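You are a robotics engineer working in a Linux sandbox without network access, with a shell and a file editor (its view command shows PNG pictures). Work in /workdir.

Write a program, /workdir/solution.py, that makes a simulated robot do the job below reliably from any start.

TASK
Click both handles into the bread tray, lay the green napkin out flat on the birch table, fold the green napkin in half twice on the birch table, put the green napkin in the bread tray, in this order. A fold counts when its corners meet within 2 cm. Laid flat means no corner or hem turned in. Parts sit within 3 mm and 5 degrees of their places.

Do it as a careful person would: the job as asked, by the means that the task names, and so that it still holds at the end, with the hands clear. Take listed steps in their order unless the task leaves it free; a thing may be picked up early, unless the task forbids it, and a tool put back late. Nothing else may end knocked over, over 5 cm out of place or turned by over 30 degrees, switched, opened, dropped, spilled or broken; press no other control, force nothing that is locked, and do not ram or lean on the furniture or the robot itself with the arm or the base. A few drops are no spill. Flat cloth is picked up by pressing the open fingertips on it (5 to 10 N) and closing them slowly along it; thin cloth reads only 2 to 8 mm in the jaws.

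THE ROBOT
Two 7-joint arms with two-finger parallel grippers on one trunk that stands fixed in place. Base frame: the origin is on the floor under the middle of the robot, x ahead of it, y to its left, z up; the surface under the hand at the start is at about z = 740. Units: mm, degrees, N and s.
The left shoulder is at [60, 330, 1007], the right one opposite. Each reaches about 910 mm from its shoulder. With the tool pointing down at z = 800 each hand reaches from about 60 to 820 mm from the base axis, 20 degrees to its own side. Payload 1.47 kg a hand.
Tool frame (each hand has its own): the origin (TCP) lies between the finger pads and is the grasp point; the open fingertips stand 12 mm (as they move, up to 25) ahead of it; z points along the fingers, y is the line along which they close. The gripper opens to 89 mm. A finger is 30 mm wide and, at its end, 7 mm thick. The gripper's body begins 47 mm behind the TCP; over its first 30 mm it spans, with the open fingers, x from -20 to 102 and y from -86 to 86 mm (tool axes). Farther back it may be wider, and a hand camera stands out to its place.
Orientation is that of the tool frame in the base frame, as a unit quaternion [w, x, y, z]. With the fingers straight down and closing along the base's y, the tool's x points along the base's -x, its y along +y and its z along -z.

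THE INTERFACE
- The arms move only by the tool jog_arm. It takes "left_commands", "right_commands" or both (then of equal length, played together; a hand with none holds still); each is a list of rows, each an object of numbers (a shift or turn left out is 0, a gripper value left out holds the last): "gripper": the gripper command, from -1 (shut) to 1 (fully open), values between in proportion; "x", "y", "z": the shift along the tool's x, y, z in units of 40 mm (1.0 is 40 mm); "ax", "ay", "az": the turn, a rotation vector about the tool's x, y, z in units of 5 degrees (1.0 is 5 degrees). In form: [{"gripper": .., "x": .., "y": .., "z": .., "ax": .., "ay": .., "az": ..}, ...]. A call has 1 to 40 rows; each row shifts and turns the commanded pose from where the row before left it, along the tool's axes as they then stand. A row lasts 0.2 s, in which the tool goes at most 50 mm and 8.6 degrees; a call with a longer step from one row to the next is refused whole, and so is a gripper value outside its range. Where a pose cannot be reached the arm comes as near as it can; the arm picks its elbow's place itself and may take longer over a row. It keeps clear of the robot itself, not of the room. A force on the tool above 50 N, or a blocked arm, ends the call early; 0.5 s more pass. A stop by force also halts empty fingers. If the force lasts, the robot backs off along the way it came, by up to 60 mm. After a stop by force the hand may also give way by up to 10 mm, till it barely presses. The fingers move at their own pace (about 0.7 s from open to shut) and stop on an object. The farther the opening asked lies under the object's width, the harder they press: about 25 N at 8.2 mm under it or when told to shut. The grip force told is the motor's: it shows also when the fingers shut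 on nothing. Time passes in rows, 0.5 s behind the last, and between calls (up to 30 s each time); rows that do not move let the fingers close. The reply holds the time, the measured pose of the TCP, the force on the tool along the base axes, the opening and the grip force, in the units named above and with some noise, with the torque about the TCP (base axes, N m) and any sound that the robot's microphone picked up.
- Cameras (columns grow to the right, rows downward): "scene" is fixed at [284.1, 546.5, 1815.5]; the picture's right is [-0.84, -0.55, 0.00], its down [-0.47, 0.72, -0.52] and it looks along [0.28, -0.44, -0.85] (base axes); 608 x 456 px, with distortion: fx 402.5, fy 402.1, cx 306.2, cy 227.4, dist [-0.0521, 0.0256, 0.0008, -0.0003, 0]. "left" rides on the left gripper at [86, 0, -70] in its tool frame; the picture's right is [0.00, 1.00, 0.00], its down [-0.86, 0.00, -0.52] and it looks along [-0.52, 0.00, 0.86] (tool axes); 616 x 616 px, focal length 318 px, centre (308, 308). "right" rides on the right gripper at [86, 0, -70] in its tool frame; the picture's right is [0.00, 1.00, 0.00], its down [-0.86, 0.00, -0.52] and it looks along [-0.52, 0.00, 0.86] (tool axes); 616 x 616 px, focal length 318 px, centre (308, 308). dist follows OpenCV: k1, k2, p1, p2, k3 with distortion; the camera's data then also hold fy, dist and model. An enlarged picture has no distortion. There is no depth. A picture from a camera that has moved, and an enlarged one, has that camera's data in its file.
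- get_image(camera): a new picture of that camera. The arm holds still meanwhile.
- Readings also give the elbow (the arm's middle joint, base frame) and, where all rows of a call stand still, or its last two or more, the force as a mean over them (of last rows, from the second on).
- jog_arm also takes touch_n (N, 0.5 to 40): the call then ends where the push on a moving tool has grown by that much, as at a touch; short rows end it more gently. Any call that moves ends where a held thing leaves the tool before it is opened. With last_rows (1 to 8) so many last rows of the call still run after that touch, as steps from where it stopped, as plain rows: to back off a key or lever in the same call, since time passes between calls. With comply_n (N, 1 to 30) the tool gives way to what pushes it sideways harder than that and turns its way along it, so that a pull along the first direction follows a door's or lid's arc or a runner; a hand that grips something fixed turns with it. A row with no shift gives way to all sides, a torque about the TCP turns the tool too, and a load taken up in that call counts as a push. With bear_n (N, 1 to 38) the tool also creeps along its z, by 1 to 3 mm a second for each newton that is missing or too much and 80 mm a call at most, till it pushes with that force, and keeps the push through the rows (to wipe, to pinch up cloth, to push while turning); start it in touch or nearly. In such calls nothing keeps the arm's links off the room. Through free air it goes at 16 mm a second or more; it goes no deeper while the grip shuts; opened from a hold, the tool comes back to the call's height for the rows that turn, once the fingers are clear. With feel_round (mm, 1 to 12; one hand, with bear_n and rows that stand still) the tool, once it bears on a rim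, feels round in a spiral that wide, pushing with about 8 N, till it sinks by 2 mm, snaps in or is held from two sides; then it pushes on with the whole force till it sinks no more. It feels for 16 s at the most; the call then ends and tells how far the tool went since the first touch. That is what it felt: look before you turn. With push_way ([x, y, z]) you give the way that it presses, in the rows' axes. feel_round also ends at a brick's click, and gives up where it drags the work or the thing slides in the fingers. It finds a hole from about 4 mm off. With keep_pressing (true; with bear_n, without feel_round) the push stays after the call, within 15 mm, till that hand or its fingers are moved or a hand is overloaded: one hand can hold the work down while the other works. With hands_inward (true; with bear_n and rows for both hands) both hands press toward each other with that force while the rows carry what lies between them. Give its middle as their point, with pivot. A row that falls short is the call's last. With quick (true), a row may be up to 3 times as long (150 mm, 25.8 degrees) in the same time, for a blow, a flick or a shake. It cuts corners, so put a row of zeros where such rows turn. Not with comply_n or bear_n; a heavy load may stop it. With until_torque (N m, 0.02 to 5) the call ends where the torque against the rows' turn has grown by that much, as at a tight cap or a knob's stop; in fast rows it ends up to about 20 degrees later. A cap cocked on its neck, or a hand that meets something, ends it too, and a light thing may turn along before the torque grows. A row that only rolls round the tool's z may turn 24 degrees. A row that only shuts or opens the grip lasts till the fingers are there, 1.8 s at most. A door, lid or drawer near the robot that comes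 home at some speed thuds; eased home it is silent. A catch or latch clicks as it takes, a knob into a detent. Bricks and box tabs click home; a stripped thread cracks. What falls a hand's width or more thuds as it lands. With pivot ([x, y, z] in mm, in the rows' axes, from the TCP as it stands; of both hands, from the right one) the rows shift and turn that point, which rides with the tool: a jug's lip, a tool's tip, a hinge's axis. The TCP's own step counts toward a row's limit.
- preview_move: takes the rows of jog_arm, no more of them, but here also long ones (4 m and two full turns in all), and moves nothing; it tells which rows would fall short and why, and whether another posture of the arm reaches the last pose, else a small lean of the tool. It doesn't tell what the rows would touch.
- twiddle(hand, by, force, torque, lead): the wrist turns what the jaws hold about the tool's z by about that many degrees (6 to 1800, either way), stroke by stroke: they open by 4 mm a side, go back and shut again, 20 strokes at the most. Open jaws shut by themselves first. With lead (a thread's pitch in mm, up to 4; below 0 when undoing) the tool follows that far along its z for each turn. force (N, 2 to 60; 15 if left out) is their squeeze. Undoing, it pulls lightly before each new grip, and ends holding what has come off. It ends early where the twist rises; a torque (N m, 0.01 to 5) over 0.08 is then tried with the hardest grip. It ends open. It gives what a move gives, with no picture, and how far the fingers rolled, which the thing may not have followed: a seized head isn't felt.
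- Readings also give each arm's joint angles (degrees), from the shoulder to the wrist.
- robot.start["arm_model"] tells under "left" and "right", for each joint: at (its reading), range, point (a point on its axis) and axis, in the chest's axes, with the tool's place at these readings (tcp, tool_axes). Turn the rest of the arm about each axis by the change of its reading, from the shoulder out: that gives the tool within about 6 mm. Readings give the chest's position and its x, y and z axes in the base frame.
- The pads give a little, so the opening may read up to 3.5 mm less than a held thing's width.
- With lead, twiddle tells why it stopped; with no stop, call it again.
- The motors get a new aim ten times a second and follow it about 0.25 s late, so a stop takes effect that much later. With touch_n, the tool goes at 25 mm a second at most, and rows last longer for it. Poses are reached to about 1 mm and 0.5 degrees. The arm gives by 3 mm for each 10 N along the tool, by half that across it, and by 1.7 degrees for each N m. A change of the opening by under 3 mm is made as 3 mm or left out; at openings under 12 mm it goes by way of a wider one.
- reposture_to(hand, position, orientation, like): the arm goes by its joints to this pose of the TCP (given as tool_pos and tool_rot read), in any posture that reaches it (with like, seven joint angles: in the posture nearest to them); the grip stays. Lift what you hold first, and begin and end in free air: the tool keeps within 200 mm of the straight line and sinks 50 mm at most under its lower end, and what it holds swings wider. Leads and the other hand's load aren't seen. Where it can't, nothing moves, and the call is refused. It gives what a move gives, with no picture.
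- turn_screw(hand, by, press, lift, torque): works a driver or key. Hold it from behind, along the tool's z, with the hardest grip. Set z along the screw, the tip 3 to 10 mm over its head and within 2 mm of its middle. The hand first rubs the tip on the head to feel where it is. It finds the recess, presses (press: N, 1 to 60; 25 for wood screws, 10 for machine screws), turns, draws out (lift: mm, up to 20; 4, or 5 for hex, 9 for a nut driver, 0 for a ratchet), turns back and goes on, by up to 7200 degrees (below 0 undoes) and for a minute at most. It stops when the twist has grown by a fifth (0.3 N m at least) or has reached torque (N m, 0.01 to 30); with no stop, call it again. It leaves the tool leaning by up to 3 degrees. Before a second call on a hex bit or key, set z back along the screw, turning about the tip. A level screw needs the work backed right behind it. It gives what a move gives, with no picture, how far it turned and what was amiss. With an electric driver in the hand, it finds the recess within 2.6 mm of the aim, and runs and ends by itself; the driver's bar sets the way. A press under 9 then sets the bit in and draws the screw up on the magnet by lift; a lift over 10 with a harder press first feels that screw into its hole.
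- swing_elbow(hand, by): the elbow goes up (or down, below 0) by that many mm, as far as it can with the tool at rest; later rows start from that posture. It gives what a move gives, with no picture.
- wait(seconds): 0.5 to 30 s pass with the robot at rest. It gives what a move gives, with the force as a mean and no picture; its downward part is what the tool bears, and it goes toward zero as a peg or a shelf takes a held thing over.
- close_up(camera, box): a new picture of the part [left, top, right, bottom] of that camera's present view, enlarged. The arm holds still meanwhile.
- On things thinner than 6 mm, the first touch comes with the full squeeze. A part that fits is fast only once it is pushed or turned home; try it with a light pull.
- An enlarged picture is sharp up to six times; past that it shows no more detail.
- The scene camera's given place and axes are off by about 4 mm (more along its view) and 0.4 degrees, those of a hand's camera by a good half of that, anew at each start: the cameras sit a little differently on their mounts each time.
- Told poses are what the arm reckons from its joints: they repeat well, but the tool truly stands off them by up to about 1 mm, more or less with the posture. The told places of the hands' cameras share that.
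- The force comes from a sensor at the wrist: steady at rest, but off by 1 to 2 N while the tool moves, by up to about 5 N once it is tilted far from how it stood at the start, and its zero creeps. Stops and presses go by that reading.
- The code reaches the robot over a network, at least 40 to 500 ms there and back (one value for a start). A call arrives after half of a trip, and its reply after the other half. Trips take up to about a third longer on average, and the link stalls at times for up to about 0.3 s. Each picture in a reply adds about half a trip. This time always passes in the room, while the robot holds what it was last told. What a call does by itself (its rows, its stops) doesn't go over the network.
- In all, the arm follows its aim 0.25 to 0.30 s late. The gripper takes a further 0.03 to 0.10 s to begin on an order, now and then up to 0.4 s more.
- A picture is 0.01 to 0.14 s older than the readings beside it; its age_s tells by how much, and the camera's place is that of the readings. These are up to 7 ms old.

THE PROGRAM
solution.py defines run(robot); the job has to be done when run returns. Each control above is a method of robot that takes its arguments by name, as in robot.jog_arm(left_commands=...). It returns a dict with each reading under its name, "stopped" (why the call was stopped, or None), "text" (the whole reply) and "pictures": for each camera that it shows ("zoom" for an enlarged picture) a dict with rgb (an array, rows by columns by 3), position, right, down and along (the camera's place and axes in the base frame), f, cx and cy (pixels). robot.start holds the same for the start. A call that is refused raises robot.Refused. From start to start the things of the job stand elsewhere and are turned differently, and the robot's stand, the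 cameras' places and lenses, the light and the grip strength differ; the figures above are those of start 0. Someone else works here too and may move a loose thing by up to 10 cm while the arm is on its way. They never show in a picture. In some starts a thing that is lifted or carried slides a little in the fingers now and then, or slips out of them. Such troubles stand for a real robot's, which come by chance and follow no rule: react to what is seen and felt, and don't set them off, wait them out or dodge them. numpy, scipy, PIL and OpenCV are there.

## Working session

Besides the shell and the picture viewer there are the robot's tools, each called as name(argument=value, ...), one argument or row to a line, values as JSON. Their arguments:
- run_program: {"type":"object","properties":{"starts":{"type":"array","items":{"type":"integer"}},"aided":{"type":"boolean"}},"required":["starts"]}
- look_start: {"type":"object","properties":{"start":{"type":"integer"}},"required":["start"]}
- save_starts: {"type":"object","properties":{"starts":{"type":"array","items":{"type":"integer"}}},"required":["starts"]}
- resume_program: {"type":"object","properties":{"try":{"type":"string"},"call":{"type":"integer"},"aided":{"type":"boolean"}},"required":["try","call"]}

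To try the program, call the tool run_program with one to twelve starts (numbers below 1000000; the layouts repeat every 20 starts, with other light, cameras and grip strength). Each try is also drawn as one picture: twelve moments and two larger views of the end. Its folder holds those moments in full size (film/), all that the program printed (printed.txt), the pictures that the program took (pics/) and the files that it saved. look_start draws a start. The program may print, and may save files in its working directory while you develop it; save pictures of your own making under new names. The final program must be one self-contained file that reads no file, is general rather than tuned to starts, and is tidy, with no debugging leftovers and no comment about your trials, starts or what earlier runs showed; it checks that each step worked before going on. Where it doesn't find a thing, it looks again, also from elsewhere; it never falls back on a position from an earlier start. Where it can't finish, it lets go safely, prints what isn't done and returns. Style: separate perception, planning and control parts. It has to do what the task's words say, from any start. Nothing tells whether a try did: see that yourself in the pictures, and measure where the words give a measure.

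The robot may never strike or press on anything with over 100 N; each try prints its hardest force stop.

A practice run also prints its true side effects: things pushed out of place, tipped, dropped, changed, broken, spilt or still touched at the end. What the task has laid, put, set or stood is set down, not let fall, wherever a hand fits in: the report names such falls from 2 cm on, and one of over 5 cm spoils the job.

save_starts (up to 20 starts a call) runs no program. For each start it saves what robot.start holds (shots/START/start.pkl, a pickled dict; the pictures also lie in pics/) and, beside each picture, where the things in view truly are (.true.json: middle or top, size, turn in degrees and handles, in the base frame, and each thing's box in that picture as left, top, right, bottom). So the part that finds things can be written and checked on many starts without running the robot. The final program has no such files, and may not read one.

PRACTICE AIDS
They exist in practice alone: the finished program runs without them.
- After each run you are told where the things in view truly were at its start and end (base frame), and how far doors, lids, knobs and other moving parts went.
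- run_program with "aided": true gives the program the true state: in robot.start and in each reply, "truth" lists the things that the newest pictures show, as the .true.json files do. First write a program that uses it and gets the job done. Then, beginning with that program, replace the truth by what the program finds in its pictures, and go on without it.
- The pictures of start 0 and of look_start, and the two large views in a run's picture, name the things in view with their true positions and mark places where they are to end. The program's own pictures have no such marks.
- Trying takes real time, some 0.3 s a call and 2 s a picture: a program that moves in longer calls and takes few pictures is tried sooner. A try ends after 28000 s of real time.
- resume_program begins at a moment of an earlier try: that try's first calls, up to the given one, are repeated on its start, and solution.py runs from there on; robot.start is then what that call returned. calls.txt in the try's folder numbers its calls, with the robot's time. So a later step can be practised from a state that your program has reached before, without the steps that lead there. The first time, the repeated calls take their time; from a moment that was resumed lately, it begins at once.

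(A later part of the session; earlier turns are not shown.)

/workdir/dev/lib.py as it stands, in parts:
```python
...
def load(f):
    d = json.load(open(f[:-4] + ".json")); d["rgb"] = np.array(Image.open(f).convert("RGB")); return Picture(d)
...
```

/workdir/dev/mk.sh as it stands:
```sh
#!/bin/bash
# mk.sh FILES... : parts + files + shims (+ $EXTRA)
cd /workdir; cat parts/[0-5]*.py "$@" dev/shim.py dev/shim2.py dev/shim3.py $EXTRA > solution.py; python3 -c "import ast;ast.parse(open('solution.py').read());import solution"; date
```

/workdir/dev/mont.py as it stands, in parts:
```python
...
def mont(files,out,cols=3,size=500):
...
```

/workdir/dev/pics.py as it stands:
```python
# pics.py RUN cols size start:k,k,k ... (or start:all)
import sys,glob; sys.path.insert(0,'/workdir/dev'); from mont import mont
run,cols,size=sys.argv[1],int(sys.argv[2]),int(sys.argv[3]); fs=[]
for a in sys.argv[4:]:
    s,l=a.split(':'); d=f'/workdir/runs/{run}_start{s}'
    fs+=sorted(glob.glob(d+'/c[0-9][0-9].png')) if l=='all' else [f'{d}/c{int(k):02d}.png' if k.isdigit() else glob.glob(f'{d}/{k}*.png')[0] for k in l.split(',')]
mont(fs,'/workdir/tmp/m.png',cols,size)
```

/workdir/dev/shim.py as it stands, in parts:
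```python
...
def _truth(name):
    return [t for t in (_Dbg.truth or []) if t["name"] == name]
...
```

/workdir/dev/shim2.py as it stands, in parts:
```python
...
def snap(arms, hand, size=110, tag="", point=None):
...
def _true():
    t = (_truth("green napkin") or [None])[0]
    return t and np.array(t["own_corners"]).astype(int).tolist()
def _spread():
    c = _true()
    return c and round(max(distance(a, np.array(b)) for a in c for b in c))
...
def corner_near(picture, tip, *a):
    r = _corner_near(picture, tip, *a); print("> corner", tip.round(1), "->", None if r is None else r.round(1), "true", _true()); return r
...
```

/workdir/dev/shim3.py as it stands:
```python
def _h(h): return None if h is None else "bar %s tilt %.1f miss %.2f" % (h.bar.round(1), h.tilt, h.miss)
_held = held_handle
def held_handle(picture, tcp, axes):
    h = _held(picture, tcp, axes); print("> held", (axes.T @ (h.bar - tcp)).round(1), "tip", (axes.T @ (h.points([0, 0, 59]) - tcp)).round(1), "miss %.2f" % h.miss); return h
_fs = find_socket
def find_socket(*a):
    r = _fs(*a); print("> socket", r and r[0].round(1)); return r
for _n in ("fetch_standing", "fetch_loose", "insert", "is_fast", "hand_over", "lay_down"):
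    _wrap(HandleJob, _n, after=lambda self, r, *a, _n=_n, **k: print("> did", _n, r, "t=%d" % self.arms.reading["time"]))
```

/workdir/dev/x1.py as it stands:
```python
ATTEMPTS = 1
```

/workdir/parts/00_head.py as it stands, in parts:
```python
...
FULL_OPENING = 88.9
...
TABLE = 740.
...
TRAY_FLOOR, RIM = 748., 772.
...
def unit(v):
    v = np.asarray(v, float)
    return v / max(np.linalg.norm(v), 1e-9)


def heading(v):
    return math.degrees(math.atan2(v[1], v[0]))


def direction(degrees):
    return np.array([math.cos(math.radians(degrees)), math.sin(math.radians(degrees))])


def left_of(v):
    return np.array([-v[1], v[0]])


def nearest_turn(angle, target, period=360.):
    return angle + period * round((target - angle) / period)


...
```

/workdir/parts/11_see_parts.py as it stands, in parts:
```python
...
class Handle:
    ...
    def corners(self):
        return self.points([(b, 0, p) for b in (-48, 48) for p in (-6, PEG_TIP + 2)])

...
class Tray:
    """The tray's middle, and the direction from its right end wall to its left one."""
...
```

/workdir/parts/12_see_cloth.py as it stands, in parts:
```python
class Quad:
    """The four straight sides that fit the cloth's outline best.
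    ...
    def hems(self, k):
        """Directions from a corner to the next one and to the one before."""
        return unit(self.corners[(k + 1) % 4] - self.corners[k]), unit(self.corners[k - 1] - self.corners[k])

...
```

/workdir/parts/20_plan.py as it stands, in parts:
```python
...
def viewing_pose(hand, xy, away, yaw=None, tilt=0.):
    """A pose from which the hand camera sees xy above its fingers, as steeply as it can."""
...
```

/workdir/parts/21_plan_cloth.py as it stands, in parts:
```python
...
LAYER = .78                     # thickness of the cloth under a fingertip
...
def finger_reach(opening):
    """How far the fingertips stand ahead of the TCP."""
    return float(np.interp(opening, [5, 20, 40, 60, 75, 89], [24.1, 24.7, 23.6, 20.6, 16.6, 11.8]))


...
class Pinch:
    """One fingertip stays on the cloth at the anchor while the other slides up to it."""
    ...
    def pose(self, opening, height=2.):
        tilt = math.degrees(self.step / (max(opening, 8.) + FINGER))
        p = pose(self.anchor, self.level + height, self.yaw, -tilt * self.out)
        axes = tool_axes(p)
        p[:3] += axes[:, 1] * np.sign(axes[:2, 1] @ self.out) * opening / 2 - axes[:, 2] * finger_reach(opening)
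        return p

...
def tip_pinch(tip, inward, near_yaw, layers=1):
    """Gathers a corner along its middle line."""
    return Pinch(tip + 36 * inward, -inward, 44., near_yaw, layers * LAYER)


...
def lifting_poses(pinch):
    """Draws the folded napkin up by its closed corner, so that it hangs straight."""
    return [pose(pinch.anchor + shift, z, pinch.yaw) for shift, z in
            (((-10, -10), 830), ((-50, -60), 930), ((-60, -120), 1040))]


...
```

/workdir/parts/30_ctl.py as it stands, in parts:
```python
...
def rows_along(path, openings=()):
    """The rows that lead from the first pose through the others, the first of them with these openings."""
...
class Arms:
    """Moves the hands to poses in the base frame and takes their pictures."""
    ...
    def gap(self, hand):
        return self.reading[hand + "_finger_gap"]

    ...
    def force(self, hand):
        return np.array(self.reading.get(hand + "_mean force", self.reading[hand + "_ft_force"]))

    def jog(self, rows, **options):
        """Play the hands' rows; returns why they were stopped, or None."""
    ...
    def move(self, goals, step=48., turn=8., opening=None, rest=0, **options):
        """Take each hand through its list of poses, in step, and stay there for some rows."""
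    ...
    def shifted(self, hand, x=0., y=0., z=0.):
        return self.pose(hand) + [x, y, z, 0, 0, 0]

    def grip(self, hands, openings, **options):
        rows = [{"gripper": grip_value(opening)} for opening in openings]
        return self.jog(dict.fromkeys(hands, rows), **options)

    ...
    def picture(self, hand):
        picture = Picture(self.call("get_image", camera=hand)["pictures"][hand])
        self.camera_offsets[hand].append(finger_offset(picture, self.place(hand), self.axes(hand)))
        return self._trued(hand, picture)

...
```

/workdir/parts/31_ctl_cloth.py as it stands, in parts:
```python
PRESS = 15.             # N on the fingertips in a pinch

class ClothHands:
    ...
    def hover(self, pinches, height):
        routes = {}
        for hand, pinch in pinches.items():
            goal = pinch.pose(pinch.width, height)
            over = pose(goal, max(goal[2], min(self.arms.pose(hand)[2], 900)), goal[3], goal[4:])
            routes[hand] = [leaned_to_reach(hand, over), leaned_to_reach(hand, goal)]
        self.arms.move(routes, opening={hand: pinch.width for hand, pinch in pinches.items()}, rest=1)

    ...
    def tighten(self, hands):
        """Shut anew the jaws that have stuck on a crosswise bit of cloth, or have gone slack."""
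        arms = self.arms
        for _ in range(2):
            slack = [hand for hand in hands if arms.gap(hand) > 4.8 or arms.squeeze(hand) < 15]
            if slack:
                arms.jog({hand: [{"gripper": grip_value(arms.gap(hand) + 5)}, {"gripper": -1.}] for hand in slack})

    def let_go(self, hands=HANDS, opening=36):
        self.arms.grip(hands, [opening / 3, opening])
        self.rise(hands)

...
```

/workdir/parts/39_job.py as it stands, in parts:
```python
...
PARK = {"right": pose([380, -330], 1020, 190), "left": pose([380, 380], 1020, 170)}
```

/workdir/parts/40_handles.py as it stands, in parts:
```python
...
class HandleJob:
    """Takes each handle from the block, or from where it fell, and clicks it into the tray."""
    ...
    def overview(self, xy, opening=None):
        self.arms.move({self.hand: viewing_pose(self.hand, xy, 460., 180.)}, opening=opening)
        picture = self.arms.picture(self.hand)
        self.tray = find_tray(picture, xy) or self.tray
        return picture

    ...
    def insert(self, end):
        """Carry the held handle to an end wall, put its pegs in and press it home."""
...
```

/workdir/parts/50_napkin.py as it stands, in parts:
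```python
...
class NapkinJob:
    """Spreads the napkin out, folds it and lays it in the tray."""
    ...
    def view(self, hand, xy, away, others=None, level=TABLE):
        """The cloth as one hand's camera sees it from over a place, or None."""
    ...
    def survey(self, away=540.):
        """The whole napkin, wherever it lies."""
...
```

View /workdir/start0/pics/000_scene.png

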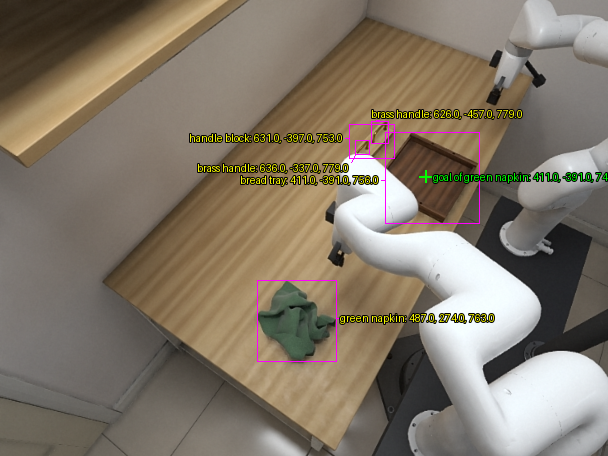

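```bash
cd /workdir && sed -i 's/^PRESS = 15\. /PRESS = 11. /' parts/31_ctl_cloth.py && cat > dev/e24.py <<'E'
DEPTH, WIDTH, FLIP = 44., 56., False
def look(arms, point, tag, size=300, hand="right"):
    snap(arms, hand, size, tag, np.array(point, float)); print("!", tag, _spread(), _true())
def run(robot):
    arms = Arms(robot); job = NapkinJob(arms, Tray(np.array([400., -450]), np.array([0., 1]))); H = job.hands
    job.last_seen = np.array([540., 165.])
    quad = Quad(job.survey(380.)); print("! start", _spread(), _true())
    hand, k = "left", 2
    inward = unit(sum(quad.hems(k)))
    mk = lambda tip: Pinch(tip + DEPTH * inward, -inward, WIDTH, 135., 4 * LAYER)
    arms.move({"right": viewing_pose("right", [560, 170], 420., tilt=45.)}, opening=FULL_OPENING)
    H.hover({hand: mk(quad.corners[k])}, 50)
    tip = corner_near(arms.picture(hand), quad.corners[k], *quad.hems(k))
    pinch = mk(tip)
    print("! pinch", H.pinch({hand: pinch}), arms.gap(hand), _true())
    snap(arms, hand, 90, "pinched")
    at = lambda s, z: pose(pinch.anchor + s * inward, z, pinch.yaw)
    arms.move({hand: at(10, 820)}, step=20, rest=1); look(arms, [580, 210, 780], "up", 200); snap(arms, hand, 110, "up")
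    arms.move({hand: [at(70, 930), at(170, 1020)]}, step=25, rest=3); look(arms, np.r_[at(170, 0)[:2], 880], "hang")
    if FLIP:
        path = [at(170, 985), at(230, 945), at(390, 783)]
    else:
        path = [at(170, 985), at(110, 945), at(-30, 783)]
    arms.move({hand: path[:2]}, step=20, rest=1); look(arms, np.r_[at(170, 0)[:2], 840], "touch")
    arms.move({hand: path[2:]}, step=20, rest=1)
    H.let_go([hand], 30)
    job.last_seen = (at(170, 0)[:2] + path[-1][:2]) / 2
    quad = Quad(job.survey(380.)); print("! laid", _spread(), _true())
    c = np.array(_true()).mean(0); snap(arms, hand, 110, "laid", c)
E
EXTRA=dev/x1.py bash dev/mk.sh dev/e24.py
```

```text
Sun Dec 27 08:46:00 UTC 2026
```

resume_program(
  try="031_start12",
  call=136,
  aided=true,
)

```text
start 12: the program ran to its end; ended at 299 s after 27 calls; force stops 0; side effects: none; picture: runs/041_start12/film.png
truly, at the start (base frame, mm): bread tray middle [379.0, -484.0, 756.0], turned -84.0 degrees; brass handle middle [583.0, -563.0, 779.0], turned -179.0 degrees; brass handle middle [581.0, -443.0, 779.0], turned -179.0 degrees; green napkin middle [462.0, 168.0, 761.0], its own corners [[370.0, 119.0, 741.0], [414.0, 233.0, 741.0], [447.0, 192.0, 771.0], [514.0, 76.0, 741.0]], 21% lying open; birch table top [596.0, -430.0, 740.0], turned -90.0 degrees; bread tray top [379.0, -484.0, 748.0], turned -84.0 degrees; handle block middle [582.0, -503.0, 753.0], turned -89.0 degrees
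truly, at the end (base frame, mm): bread tray middle [379.0, -484.0, 756.0], turned -84.0 degrees; brass handle middle [583.0, -563.0, 779.0], turned -179.0 degrees; brass handle middle [581.0, -443.0, 779.0], turned -179.0 degrees; green napkin middle [568.0, 171.0, 749.0], its own corners [[660.0, 260.0, 766.0], [552.0, 251.0, 743.0], [652.0, 256.0, 753.0], [660.0, 248.0, 751.0]], 25% lying open; birch table top [596.0, -430.0, 740.0], turned -90.0 degrees; bread tray top [379.0, -484.0, 748.0], turned -84.0 degrees; handle block middle [582.0, -503.0, 753.0], turned -89.0 degrees
real 172 s; ! start 15 [[648, 245, 752], [645, 249, 741], [645, 253, 742], [650, 239, 742]] ! pinch True 2.9 [[631, 223, 763], [641, 237, 743], [623, 226, 747], [630, 218, 743]] ! up 69 [[613, 212, 809], [639, 239, 751], [608, 218, 793], [616, 210, 789]] ! hang 294 [[502, 99, 1015], [555, 214, 750], [497, 104, 998], [505, 96, 995]] ! touch 205 [[545, 142, 940], [557, 218, 750], [539, 147, 924], [547, 139, 920]] ! laid 111 [[660, 260, 766], [552, 251, 743], [652, 256, 753], [660, 248, 751]]
```

```bash
cd /workdir && grep -E '^    #' runs/041_start12/log.txt | sed 's/M\[[^]]*\]//g' | cut -c1-200 | sed -n 4,10p; python3 dev/pics.py 041 3 480 12:s01,s02,s03,s04,s05,s06
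```

```text
    #7 t=268.3 jog_arm  | l [638.6, 244.4, 765.4, 134.6, -2.0, -2.1] F[0.2, -0.1, 0.6]  g56.4/0
    #8 t=271.5 jog_arm {'bear_n': 11.0} | l [629.3, 232.7, 766.8, 135.1, -7.2, -7.6] F[3.5, 3.0, 10.1]  g10.4/9
    #9 t=272.7 jog_arm  | l [626.9, 231.1, 766.8, 135.2, -7.5, -7.7] F[2.7, 0.4, 6.1]  g10.4/9
    #10 t=273.7 jog_arm  | l [626.2, 230.0, 766.5, 135.0, -7.8, -8.1] F[0.9, 0.3, 6.6]  g5.7/17
    #11 t=280.6 jog_arm  | l [626.2, 229.7, 767.9, 135.0, -7.9, -8.0] F[0.2, -0.3, 2.4]  g3.1/6
    #12 t=282.0 jog_arm  | l [626.3, 229.5, 767.6, 135.0, -7.9, -8.0] F[0.1, -0.4, 2.8]  g2.9/17
    #14 t=283.6 jog_arm  | l [608.5, 217.8, 814.4, 134.7, -0.2, 0.2] F[0.1, -0.3, 0.8]  g2.9/17
```

View /workdir/tmp/m.png

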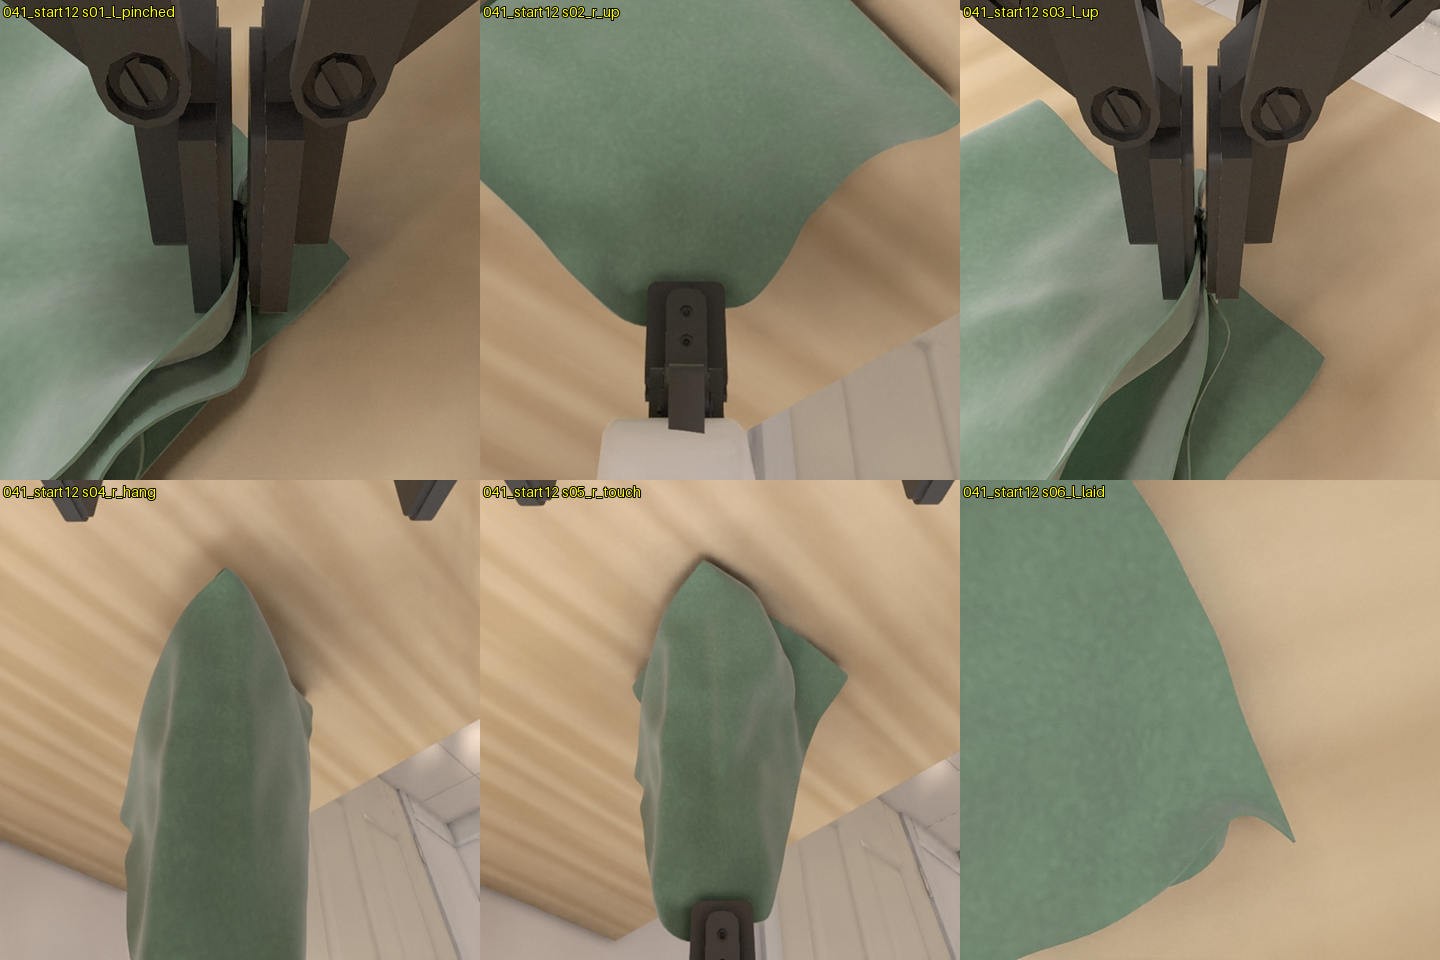

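```bash
cd /workdir && cat > dev/e25.py <<'E'
MODE, FLIP = "on", False
def look(arms, point, tag, size=300, hand="right"):
    snap(arms, hand, size, tag, np.array(point, float)); print("!", tag, _spread(), _true())
def centred(arms, hand, xy, yaw, width, force):
    at = lambda o, h=2: pose(xy, TABLE + h + finger_reach(o), yaw)
    arms.move({hand: [at(width, 30), at(width, 7)]}, step=16, rest=1, opening=width)
    os_ = np.linspace(width, 9, 9)
    arms.jog({hand: [{}] * 7 + rows_along([at(o) for o in os_], os_[1:]) + [{}]}, bear_n=force)
    arms.move({hand: arms.shifted(hand, z=.27 * arms.force(hand)[2])}, rest=2)
    arms.grip([hand], [0])
def run(robot):
    arms = Arms(robot); job = NapkinJob(arms, Tray(np.array([400., -450]), np.array([0., 1]))); H = job.hands
    job.last_seen = np.array([540., 165.])
    quad = Quad(job.survey(380.)); print("! start", _spread(), _true())
    hand, k = "left", 2
    inward = unit(sum(quad.hems(k)))
    arms.move({"right": viewing_pose("right", [560, 170], 420., tilt=45.)}, opening=FULL_OPENING)
    yaw, s, w = (135., 38., 40.) if MODE == "on" else (225., 17., 78.)
    yaw = nearest_turn(heading(inward), yaw, 90)
    arms.move({hand: pose(quad.corners[k] + s * inward, 815, yaw)}, opening=60, rest=1)
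    tip = corner_near(arms.picture(hand), quad.corners[k], *quad.hems(k))
    xy = tip + s * inward
    centred(arms, hand, xy, yaw, w, 9.); H.tighten([hand])
    print("! pinch", arms.gap(hand), _true())
    snap(arms, hand, 110, "pinched")
    at = lambda s, z: pose(xy + s * inward, z, yaw)
    arms.move({hand: at(10, 820)}, step=20, rest=1); look(arms, [580, 210, 780], "up", 200); snap(arms, hand, 130, "up")
    if _spread() > 50: return
    arms.move({hand: [at(70, 930), at(170, 1020)]}, step=25, rest=3); look(arms, np.r_[at(170, 0)[:2], 880], "hang")
    if FLIP:
        path = [at(170, 985), at(230, 945), at(390, 783)]
    else:
        path = [at(170, 985), at(110, 945), at(-30, 783)]
    arms.move({hand: path[:2]}, step=20, rest=1); look(arms, np.r_[at(170, 0)[:2], 840], "touch")
    arms.move({hand: path[2:]}, step=20, rest=1)
    H.let_go([hand], 30)
    job.last_seen = (at(170, 0)[:2] + path[-1][:2]) / 2
    quad = Quad(job.survey(380.)); print("! laid", _spread(), _true())
    c = np.array(_true()).mean(0); snap(arms, hand, 110, "laid", c)
E
EXTRA=dev/x1.py bash dev/mk.sh dev/e25.py
```

```text
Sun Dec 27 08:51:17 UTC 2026
```

resume_program(
  try="031_start12",
  call=136,
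  aided=true,
)

```text
start 12: the program ran to its end; ended at 277 s after 14 calls; force stops 0; side effects: bread napkin is still touched; picture: runs/042_start12/film.png
truly, at the start (base frame, mm): bread tray middle [379.0, -484.0, 756.0], turned -84.0 degrees; brass handle middle [583.0, -563.0, 779.0], turned -179.0 degrees; brass handle middle [581.0, -443.0, 779.0], turned -179.0 degrees; green napkin middle [462.0, 168.0, 761.0], its own corners [[370.0, 119.0, 741.0], [414.0, 233.0, 741.0], [447.0, 192.0, 771.0], [514.0, 76.0, 741.0]], 21% lying open; birch table top [596.0, -430.0, 740.0], turned -90.0 degrees; bread tray top [379.0, -484.0, 748.0], turned -84.0 degrees; handle block middle [582.0, -503.0, 753.0], turned -89.0 degrees
truly, at the end (base frame, mm): bread tray middle [379.0, -484.0, 756.0], turned -84.0 degrees; brass handle middle [583.0, -563.0, 779.0], turned -179.0 degrees; brass handle middle [581.0, -443.0, 779.0], turned -179.0 degrees; green napkin middle [574.0, 172.0, 750.0], its own corners [[631.0, 221.0, 786.0], [645.0, 243.0, 742.0], [646.0, 248.0, 743.0], [632.0, 214.0, 781.0]], 24% lying open; birch table top [596.0, -430.0, 740.0], turned -90.0 degrees; bread tray top [379.0, -484.0, 748.0], turned -84.0 degrees
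real 70 s; ! start 15 [[648, 245, 752], [645, 249, 741], [645, 253, 742], [650, 239, 742]] ! pinch 2.9 [[635, 228, 742], [638, 238, 740], [640, 243, 743], [640, 227, 742]] ! up 53 [[631, 221, 786], [645, 243, 742], [646, 248, 743], [632, 214, 781]]
```

```bash
cd /workdir && sed -i 's/^MODE, FLIP = "on"/MODE, FLIP = "side"/' dev/e25.py && EXTRA=dev/x1.py bash dev/mk.sh dev/e25.py
```

```text
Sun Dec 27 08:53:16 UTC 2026
```

resume_program(
  try="031_start12",
  call=136,
  aided=true,
)

```text
start 12: the program ran to its end; ended at 293 s after 25 calls; force stops 0; side effects: none; picture: runs/043_start12/film.png
truly, at the start (base frame, mm): bread tray middle [379.0, -484.0, 756.0], turned -84.0 degrees; brass handle middle [583.0, -563.0, 779.0], turned -179.0 degrees; brass handle middle [581.0, -443.0, 779.0], turned -179.0 degrees; green napkin middle [462.0, 168.0, 761.0], its own corners [[370.0, 119.0, 741.0], [414.0, 233.0, 741.0], [447.0, 192.0, 771.0], [514.0, 76.0, 741.0]], 21% lying open; birch table top [596.0, -430.0, 740.0], turned -90.0 degrees; bread tray top [379.0, -484.0, 748.0], turned -84.0 degrees; handle block middle [582.0, -503.0, 753.0], turned -89.0 degrees
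truly, at the end (base frame, mm): bread tray middle [379.0, -484.0, 756.0], turned -84.0 degrees; brass handle middle [583.0, -563.0, 779.0], turned -179.0 degrees; brass handle middle [581.0, -443.0, 779.0], turned -179.0 degrees; green napkin middle [580.0, 190.0, 756.0], its own corners [[667.0, 257.0, 774.0], [661.0, 256.0, 741.0], [666.0, 258.0, 741.0], [661.0, 254.0, 746.0]], 19% lying open; birch table top [596.0, -430.0, 740.0], turned -90.0 degrees; bread tray top [379.0, -484.0, 748.0], turned -84.0 degrees; handle block middle [582.0, -503.0, 753.0], turned -89.0 degrees
real 114 s; ! start 15 [[648, 245, 752], [645, 249, 741], [645, 253, 742], [650, 239, 742]] ! pinch 2.9 [[633, 234, 780], [644, 244, 740], [643, 245, 752], [637, 238, 745]] ! up 47 [[624, 228, 834], [636, 234, 789], [635, 239, 806], [628, 231, 799]] ! hang 47 [[512, 114, 1036], [525, 120, 991], [523, 125, 1008], [517, 117, 1001]] ! touch 46 [[553, 158, 960], [566, 164, 916], [565, 169, 932], [558, 161, 925]] ! laid 34 [[667, 257, 774], [661, 256, 741], [666, 258, 741], [661, 254, 746]]
```

```bash
cd /workdir && python3 - <<'E'
import sys,glob; sys.path.insert(0,'/workdir/dev'); from mont import mont
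fs=sorted(glob.glob('runs/042_*/s0*.png'))+sorted(glob.glob('runs/043_*/s0*.png'))+glob.glob('runs/04[23]_*/c02.png')
mont(fs,'/workdir/tmp/m.png',4,400)
E
```

```text
(no output)
```

View /workdir/tmp/m.png

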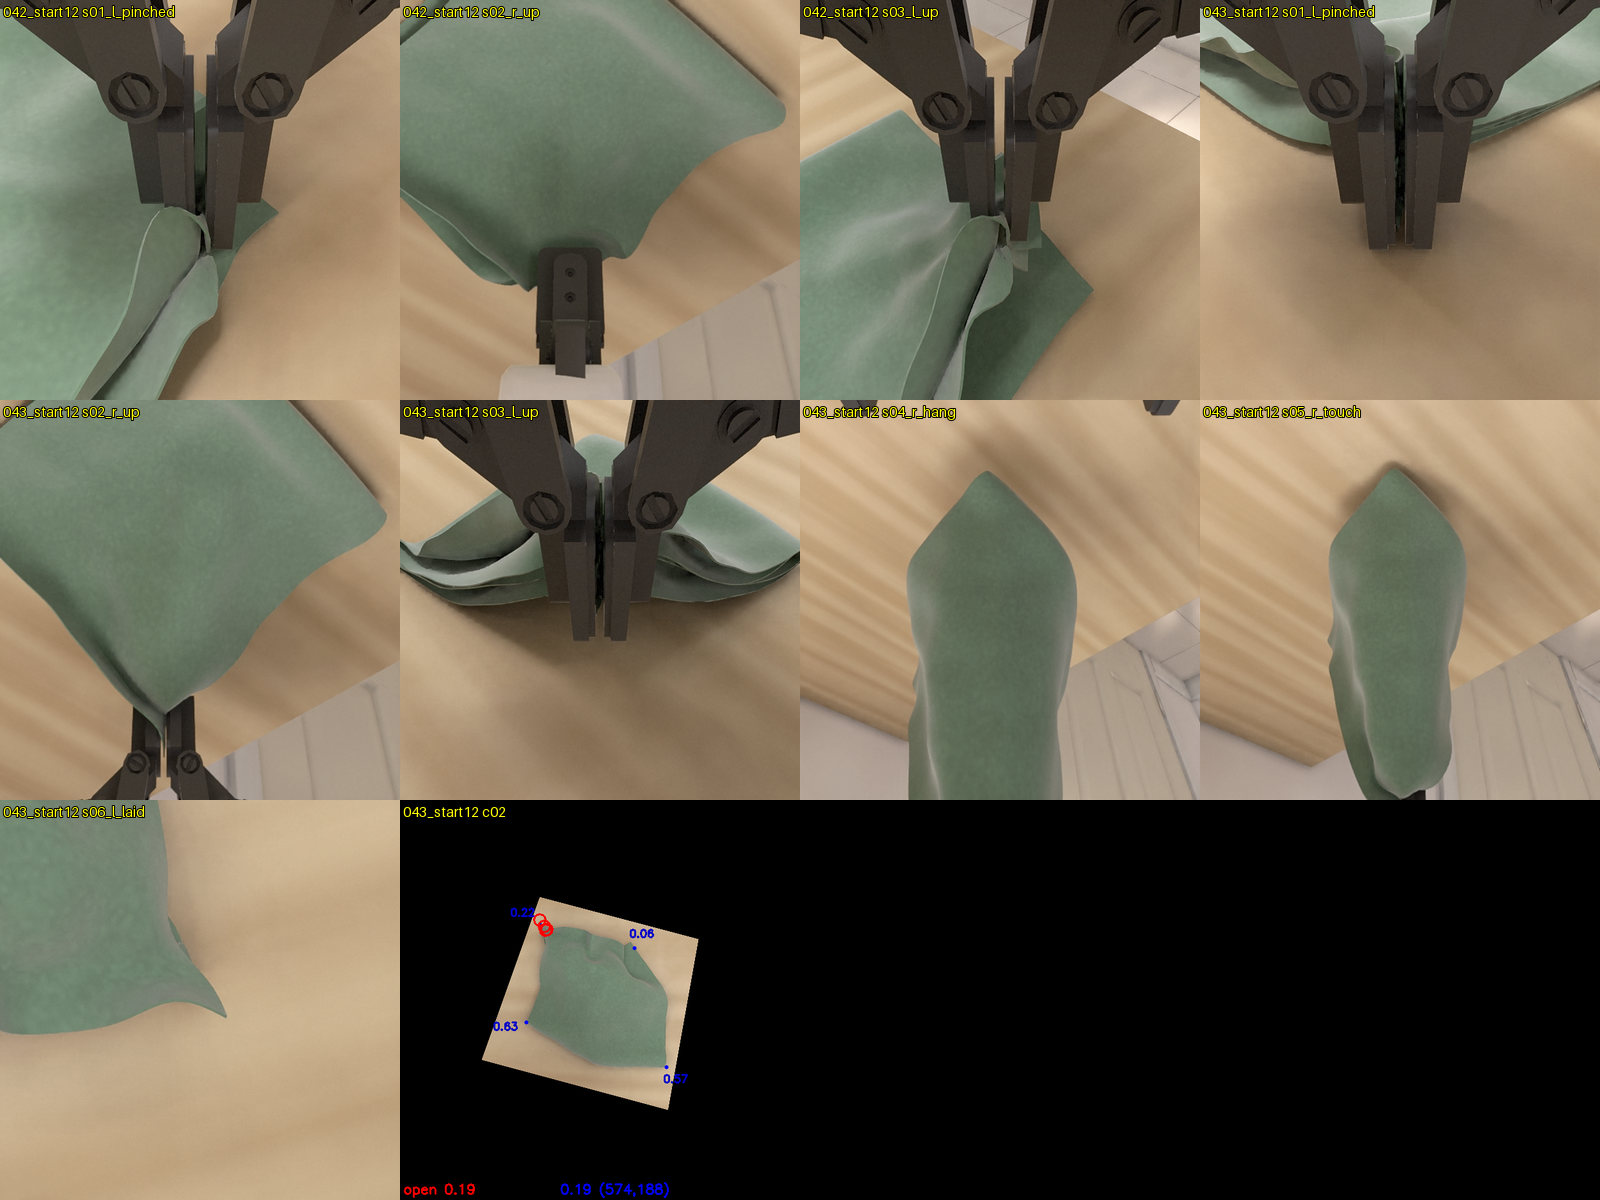

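```bash
cd /workdir && cat > dev/e26.py <<'E'
ANGLE, ROT = 55., 180.
STOPS = ((195, -12, 1040), (195, -12, 995), (120, -12, 985), (60, -8, 945), (-20, -4, 870), (-90, 0, 783))
def look(arms, point, tag, size=340, hand="left"):
    snap(arms, hand, size, tag, np.array(point, float)); print("!", tag, _spread(), (np.array(_true()[1:]) - _true()[0]).tolist())
def run(robot):
    arms = Arms(robot); tr = _truth("bread tray")[0] if _truth("bread tray") else None
    tray = Tray(np.array([379., -484]), direction(96)) if tr is None else Tray(np.array(tr["middle"][:2]), direction(tr["turned"] + 180 if "turned" in tr else 96))
    job = NapkinJob(arms, tray); H = job.hands
    job.last_seen = np.array([540., 165.])
    quad = Quad(job.survey(380.)); print("! start", _spread(), _true())
    hand = "right"
    inward = unit(sum(quad.hems(0)))
    arms.move({"left": PARK["left"]})
    H.hover({hand: tip_pinch(quad.corners[0], inward, 315.)}, 50)
    tip = corner_near(arms.picture(hand), quad.corners[0], *quad.hems(0))
    pinch = tip_pinch(tip, inward, 315., 4)
    print("! pinch", H.pinch({hand: pinch}), arms.gap(hand))
    arms.move({hand: lifting_poses(pinch)}, step=25, rest=2)
    way = direction(heading(tray.along) - ANGLE)
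    yaw = nearest_turn(heading(way) + 90, pinch.yaw - ROT, 180)
    over, *laying = [pose(tray.middle + ahead * way + aside * left_of(way), z, yaw) for ahead, aside, z in STOPS]
    arms.move({hand: over}, step=32, rest=3)
    arms.move({"left": viewing_pose("left", tray.middle + [40, 120], 520., tilt=45.)}, opening=FULL_OPENING)
    look(arms, np.r_[over[:2], 880], "hang")
    for k, p in enumerate(laying):
        arms.move({hand: p}, step=20, rest=1)
        if k: look(arms, np.r_[(p[:2] + tray.middle + 120 * way) / 2, (p[2] + 740) / 2], "lay%d" % k)
    H.let_go([hand], 30)
    cloth = job.view(hand, tray.middle, 380., level=TRAY_FLOOR + 2); print("! laid", _spread(), _true())
    c = np.array(_true()).mean(0); snap(arms, hand, 110, "laid", c)
E
EXTRA=dev/x1.py bash dev/mk.sh dev/e26.py; python3 -c "
import json;print([t for t in json.load(open('/workdir/shots/0/pics/000_scene.true.json'))][:2] if True else '')" 2>&1 | cut -c1-400
cat > dev/last.py <<'E'
# last.py cols size RUN... : all snaps and the last cloth view of these runs
import sys,glob; sys.path.insert(0,'/workdir/dev'); from mont import mont
fs=[]
for r in sys.argv[3:]:
    fs+=sorted(glob.glob(f'/workdir/runs/{r}*/s[0-9]*.png'))+sorted(glob.glob(f'/workdir/runs/{r}*/c[0-9]*.png'))[-1:]
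mont(fs,'/workdir/tmp/m.png',int(sys.argv[1]),int(sys.argv[2]))
E
```

```text
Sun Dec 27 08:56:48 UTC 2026
['time_s', 'things']
```

resume_program(
  try="031_start12",
  call=136,
  aided=true,
)

```text
start 12: the program ran to its end; ended at 260 s after 0 calls; force stops 0; side effects: none; picture: runs/044_start12/film.png
truly, at the start (base frame, mm): bread tray middle [379.0, -484.0, 756.0], turned -84.0 degrees; brass handle middle [583.0, -563.0, 779.0], turned -179.0 degrees; brass handle middle [581.0, -443.0, 779.0], turned -179.0 degrees; green napkin middle [462.0, 168.0, 761.0], its own corners [[370.0, 119.0, 741.0], [414.0, 233.0, 741.0], [447.0, 192.0, 771.0], [514.0, 76.0, 741.0]], 21% lying open; birch table top [596.0, -430.0, 740.0], turned -90.0 degrees; bread tray top [379.0, -484.0, 748.0], turned -84.0 degrees; handle block middle [582.0, -503.0, 753.0], turned -89.0 degrees
truly, at the end (base frame, mm): bread tray middle [379.0, -484.0, 756.0], turned -84.0 degrees; brass handle middle [583.0, -563.0, 779.0], turned -179.0 degrees; brass handle middle [581.0, -443.0, 779.0], turned -179.0 degrees; green napkin middle [561.0, 165.0, 743.0], its own corners [[648.0, 245.0, 752.0], [645.0, 249.0, 741.0], [645.0, 253.0, 742.0], [650.0, 239.0, 742.0]], 25% lying open; birch table top [596.0, -430.0, 740.0], turned -90.0 degrees; bread tray top [379.0, -484.0, 748.0], turned -84.0 degrees; handle block middle [582.0, -503.0, 753.0], turned -89.0 degrees
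KeyError: 'middle'
real 0 s;
```

```bash
cd /workdir && python3 dev/last.py 4 400 044
```

```text
Traceback (most recent call last):
  File "/workdir/dev/last.py", line 6, in <module>
    mont(fs,'/workdir/tmp/m.png',int(sys.argv[1]),int(sys.argv[2]))
    ~~~~^^^^^^^^^^^^^^^^^^^^^^^^^^^^^^^^^^^^^^^^^^^^^^^^^^^^^^^^^^^
  File "/workdir/dev/mont.py", line 6, in mont
    H=max(int(im.height*size/im.width) for im in ims)
ValueError: max() iterable argument is empty
```

View /workdir/tmp/m.png

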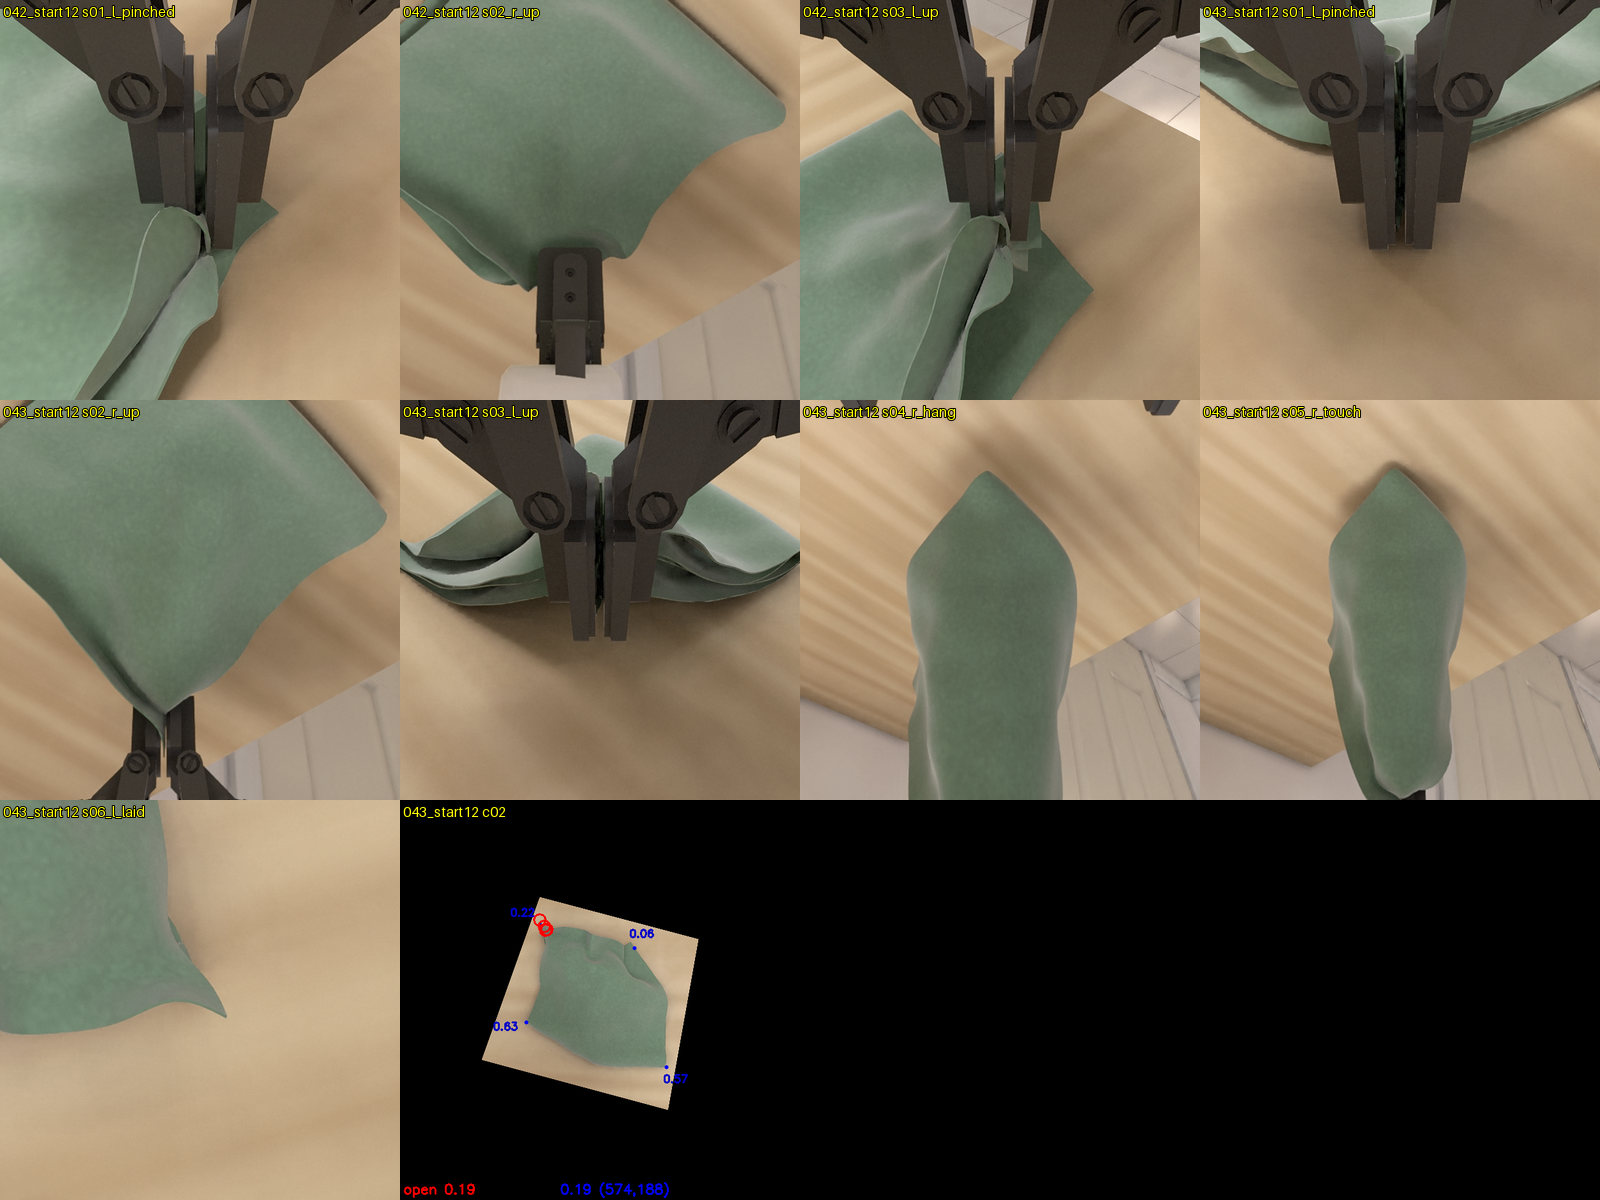

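```bash
cd /workdir && grep -n -A16 'def overview\|def tray_now' parts/40_handles.py | head -50; python3 - <<'E'
import re
s=open('dev/e26.py').read()
a=s.index('    arms = Arms(robot); tr'); b=s.index('    job = NapkinJob')
s=s[:a]+'''    arms = Arms(robot); hj = HandleJob(arms); hj.overview([450, -410]); tray = hj.tray
'''+s[b:]
open('dev/e26.py','w').write(s)
E
EXTRA=dev/x1.py bash dev/mk.sh dev/e26.py
```

```text
23:    def overview(self, xy, opening=None):
24-        self.arms.move({self.hand: viewing_pose(self.hand, xy, 460., 180.)}, opening=opening)
25-        picture = self.arms.picture(self.hand)
26-        self.tray = find_tray(picture, xy) or self.tray
27-        return picture
28-
29:    def tray_now(self):
30-        """The tray as its holes showed it, unless it has been moved since."""
31-        known = self.tray
32-        for xy in [known.middle + [70, 0], *TRAY_VIEWS]:
33-            self.overview(xy, FULL_OPENING)
34-            if self.tray is not known:
35-                break
36-        if distance(self.tray.middle, known.middle) < 22 and angle_between(self.tray.along, known.along) < 4:
37-            self.tray = known
38-        return self.tray
39-
40-    def holds(self, hand):
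41-        return 3. < self.arms.gap(hand) < 14.
42-
43-    def is_fitted(self, picture, patch):
44-        middle = patch_place(picture, patch, RIM + 30)
45-        return any(distance(middle, self.tray.socket(end)) < 30 for end in (-1, 1) if end not in self.open_ends)
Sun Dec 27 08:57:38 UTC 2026
```

resume_program(
  try="031_start12",
  call=136,
  aided=true,
)

```text
start 12: the program ran to its end; ended at 303 s after 31 calls; force stops 0; side effects: none; picture: runs/045_start12/film.png
truly, at the start (base frame, mm): bread tray middle [379.0, -484.0, 756.0], turned -84.0 degrees; brass handle middle [583.0, -563.0, 779.0], turned -179.0 degrees; brass handle middle [581.0, -443.0, 779.0], turned -179.0 degrees; green napkin middle [462.0, 168.0, 761.0], its own corners [[370.0, 119.0, 741.0], [414.0, 233.0, 741.0], [447.0, 192.0, 771.0], [514.0, 76.0, 741.0]], 21% lying open; birch table top [596.0, -430.0, 740.0], turned -90.0 degrees; bread tray top [379.0, -484.0, 748.0], turned -84.0 degrees; handle block middle [582.0, -503.0, 753.0], turned -89.0 degrees
truly, at the end (base frame, mm): bread tray middle [379.0, -484.0, 756.0], turned -84.0 degrees; brass handle middle [583.0, -563.0, 779.0], turned -179.0 degrees; brass handle middle [581.0, -443.0, 779.0], turned -179.0 degrees; green napkin middle [398.0, -503.0, 754.0], its own corners [[497.0, -461.0, 757.0], [508.0, -463.0, 773.0], [509.0, -457.0, 772.0], [495.0, -447.0, 760.0]], 24% lying open; birch table top [596.0, -430.0, 740.0], turned -90.0 degrees; bread tray top [379.0, -484.0, 748.0], turned -84.0 degrees; handle block middle [582.0, -503.0, 753.0], turned -89.0 degrees
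real 231 s; ! start 15 [[648, 245, 752], [645, 249, 741], [645, 253, 742], [650, 239, 742]] ! pinch True 3.1 ! hang 33 [[28, 18, -1], [21, 17, -8], [1, 21, -4]] ! lay1 21 [[6, 5, -9], [8, 2, -12], [-3, 19, -7]] ! lay2 26 [[24, -2, -5], [23, 5, -5], [6, 15, 2]] ! lay3 22 [[14, 2, -12], [13, 8, -14], [2, 17, -2]] ! lay4 25 [[12, -2, 16], [13, 4, 14], [-2, 14, 3]] ! laid 24 [[497, -461, 757], [508, -463, 773], [509, -457, 772], [495, -447, 760]]
```

```bash
cd /workdir && python3 dev/last.py 4 400 045
```

```text
(no output)
```

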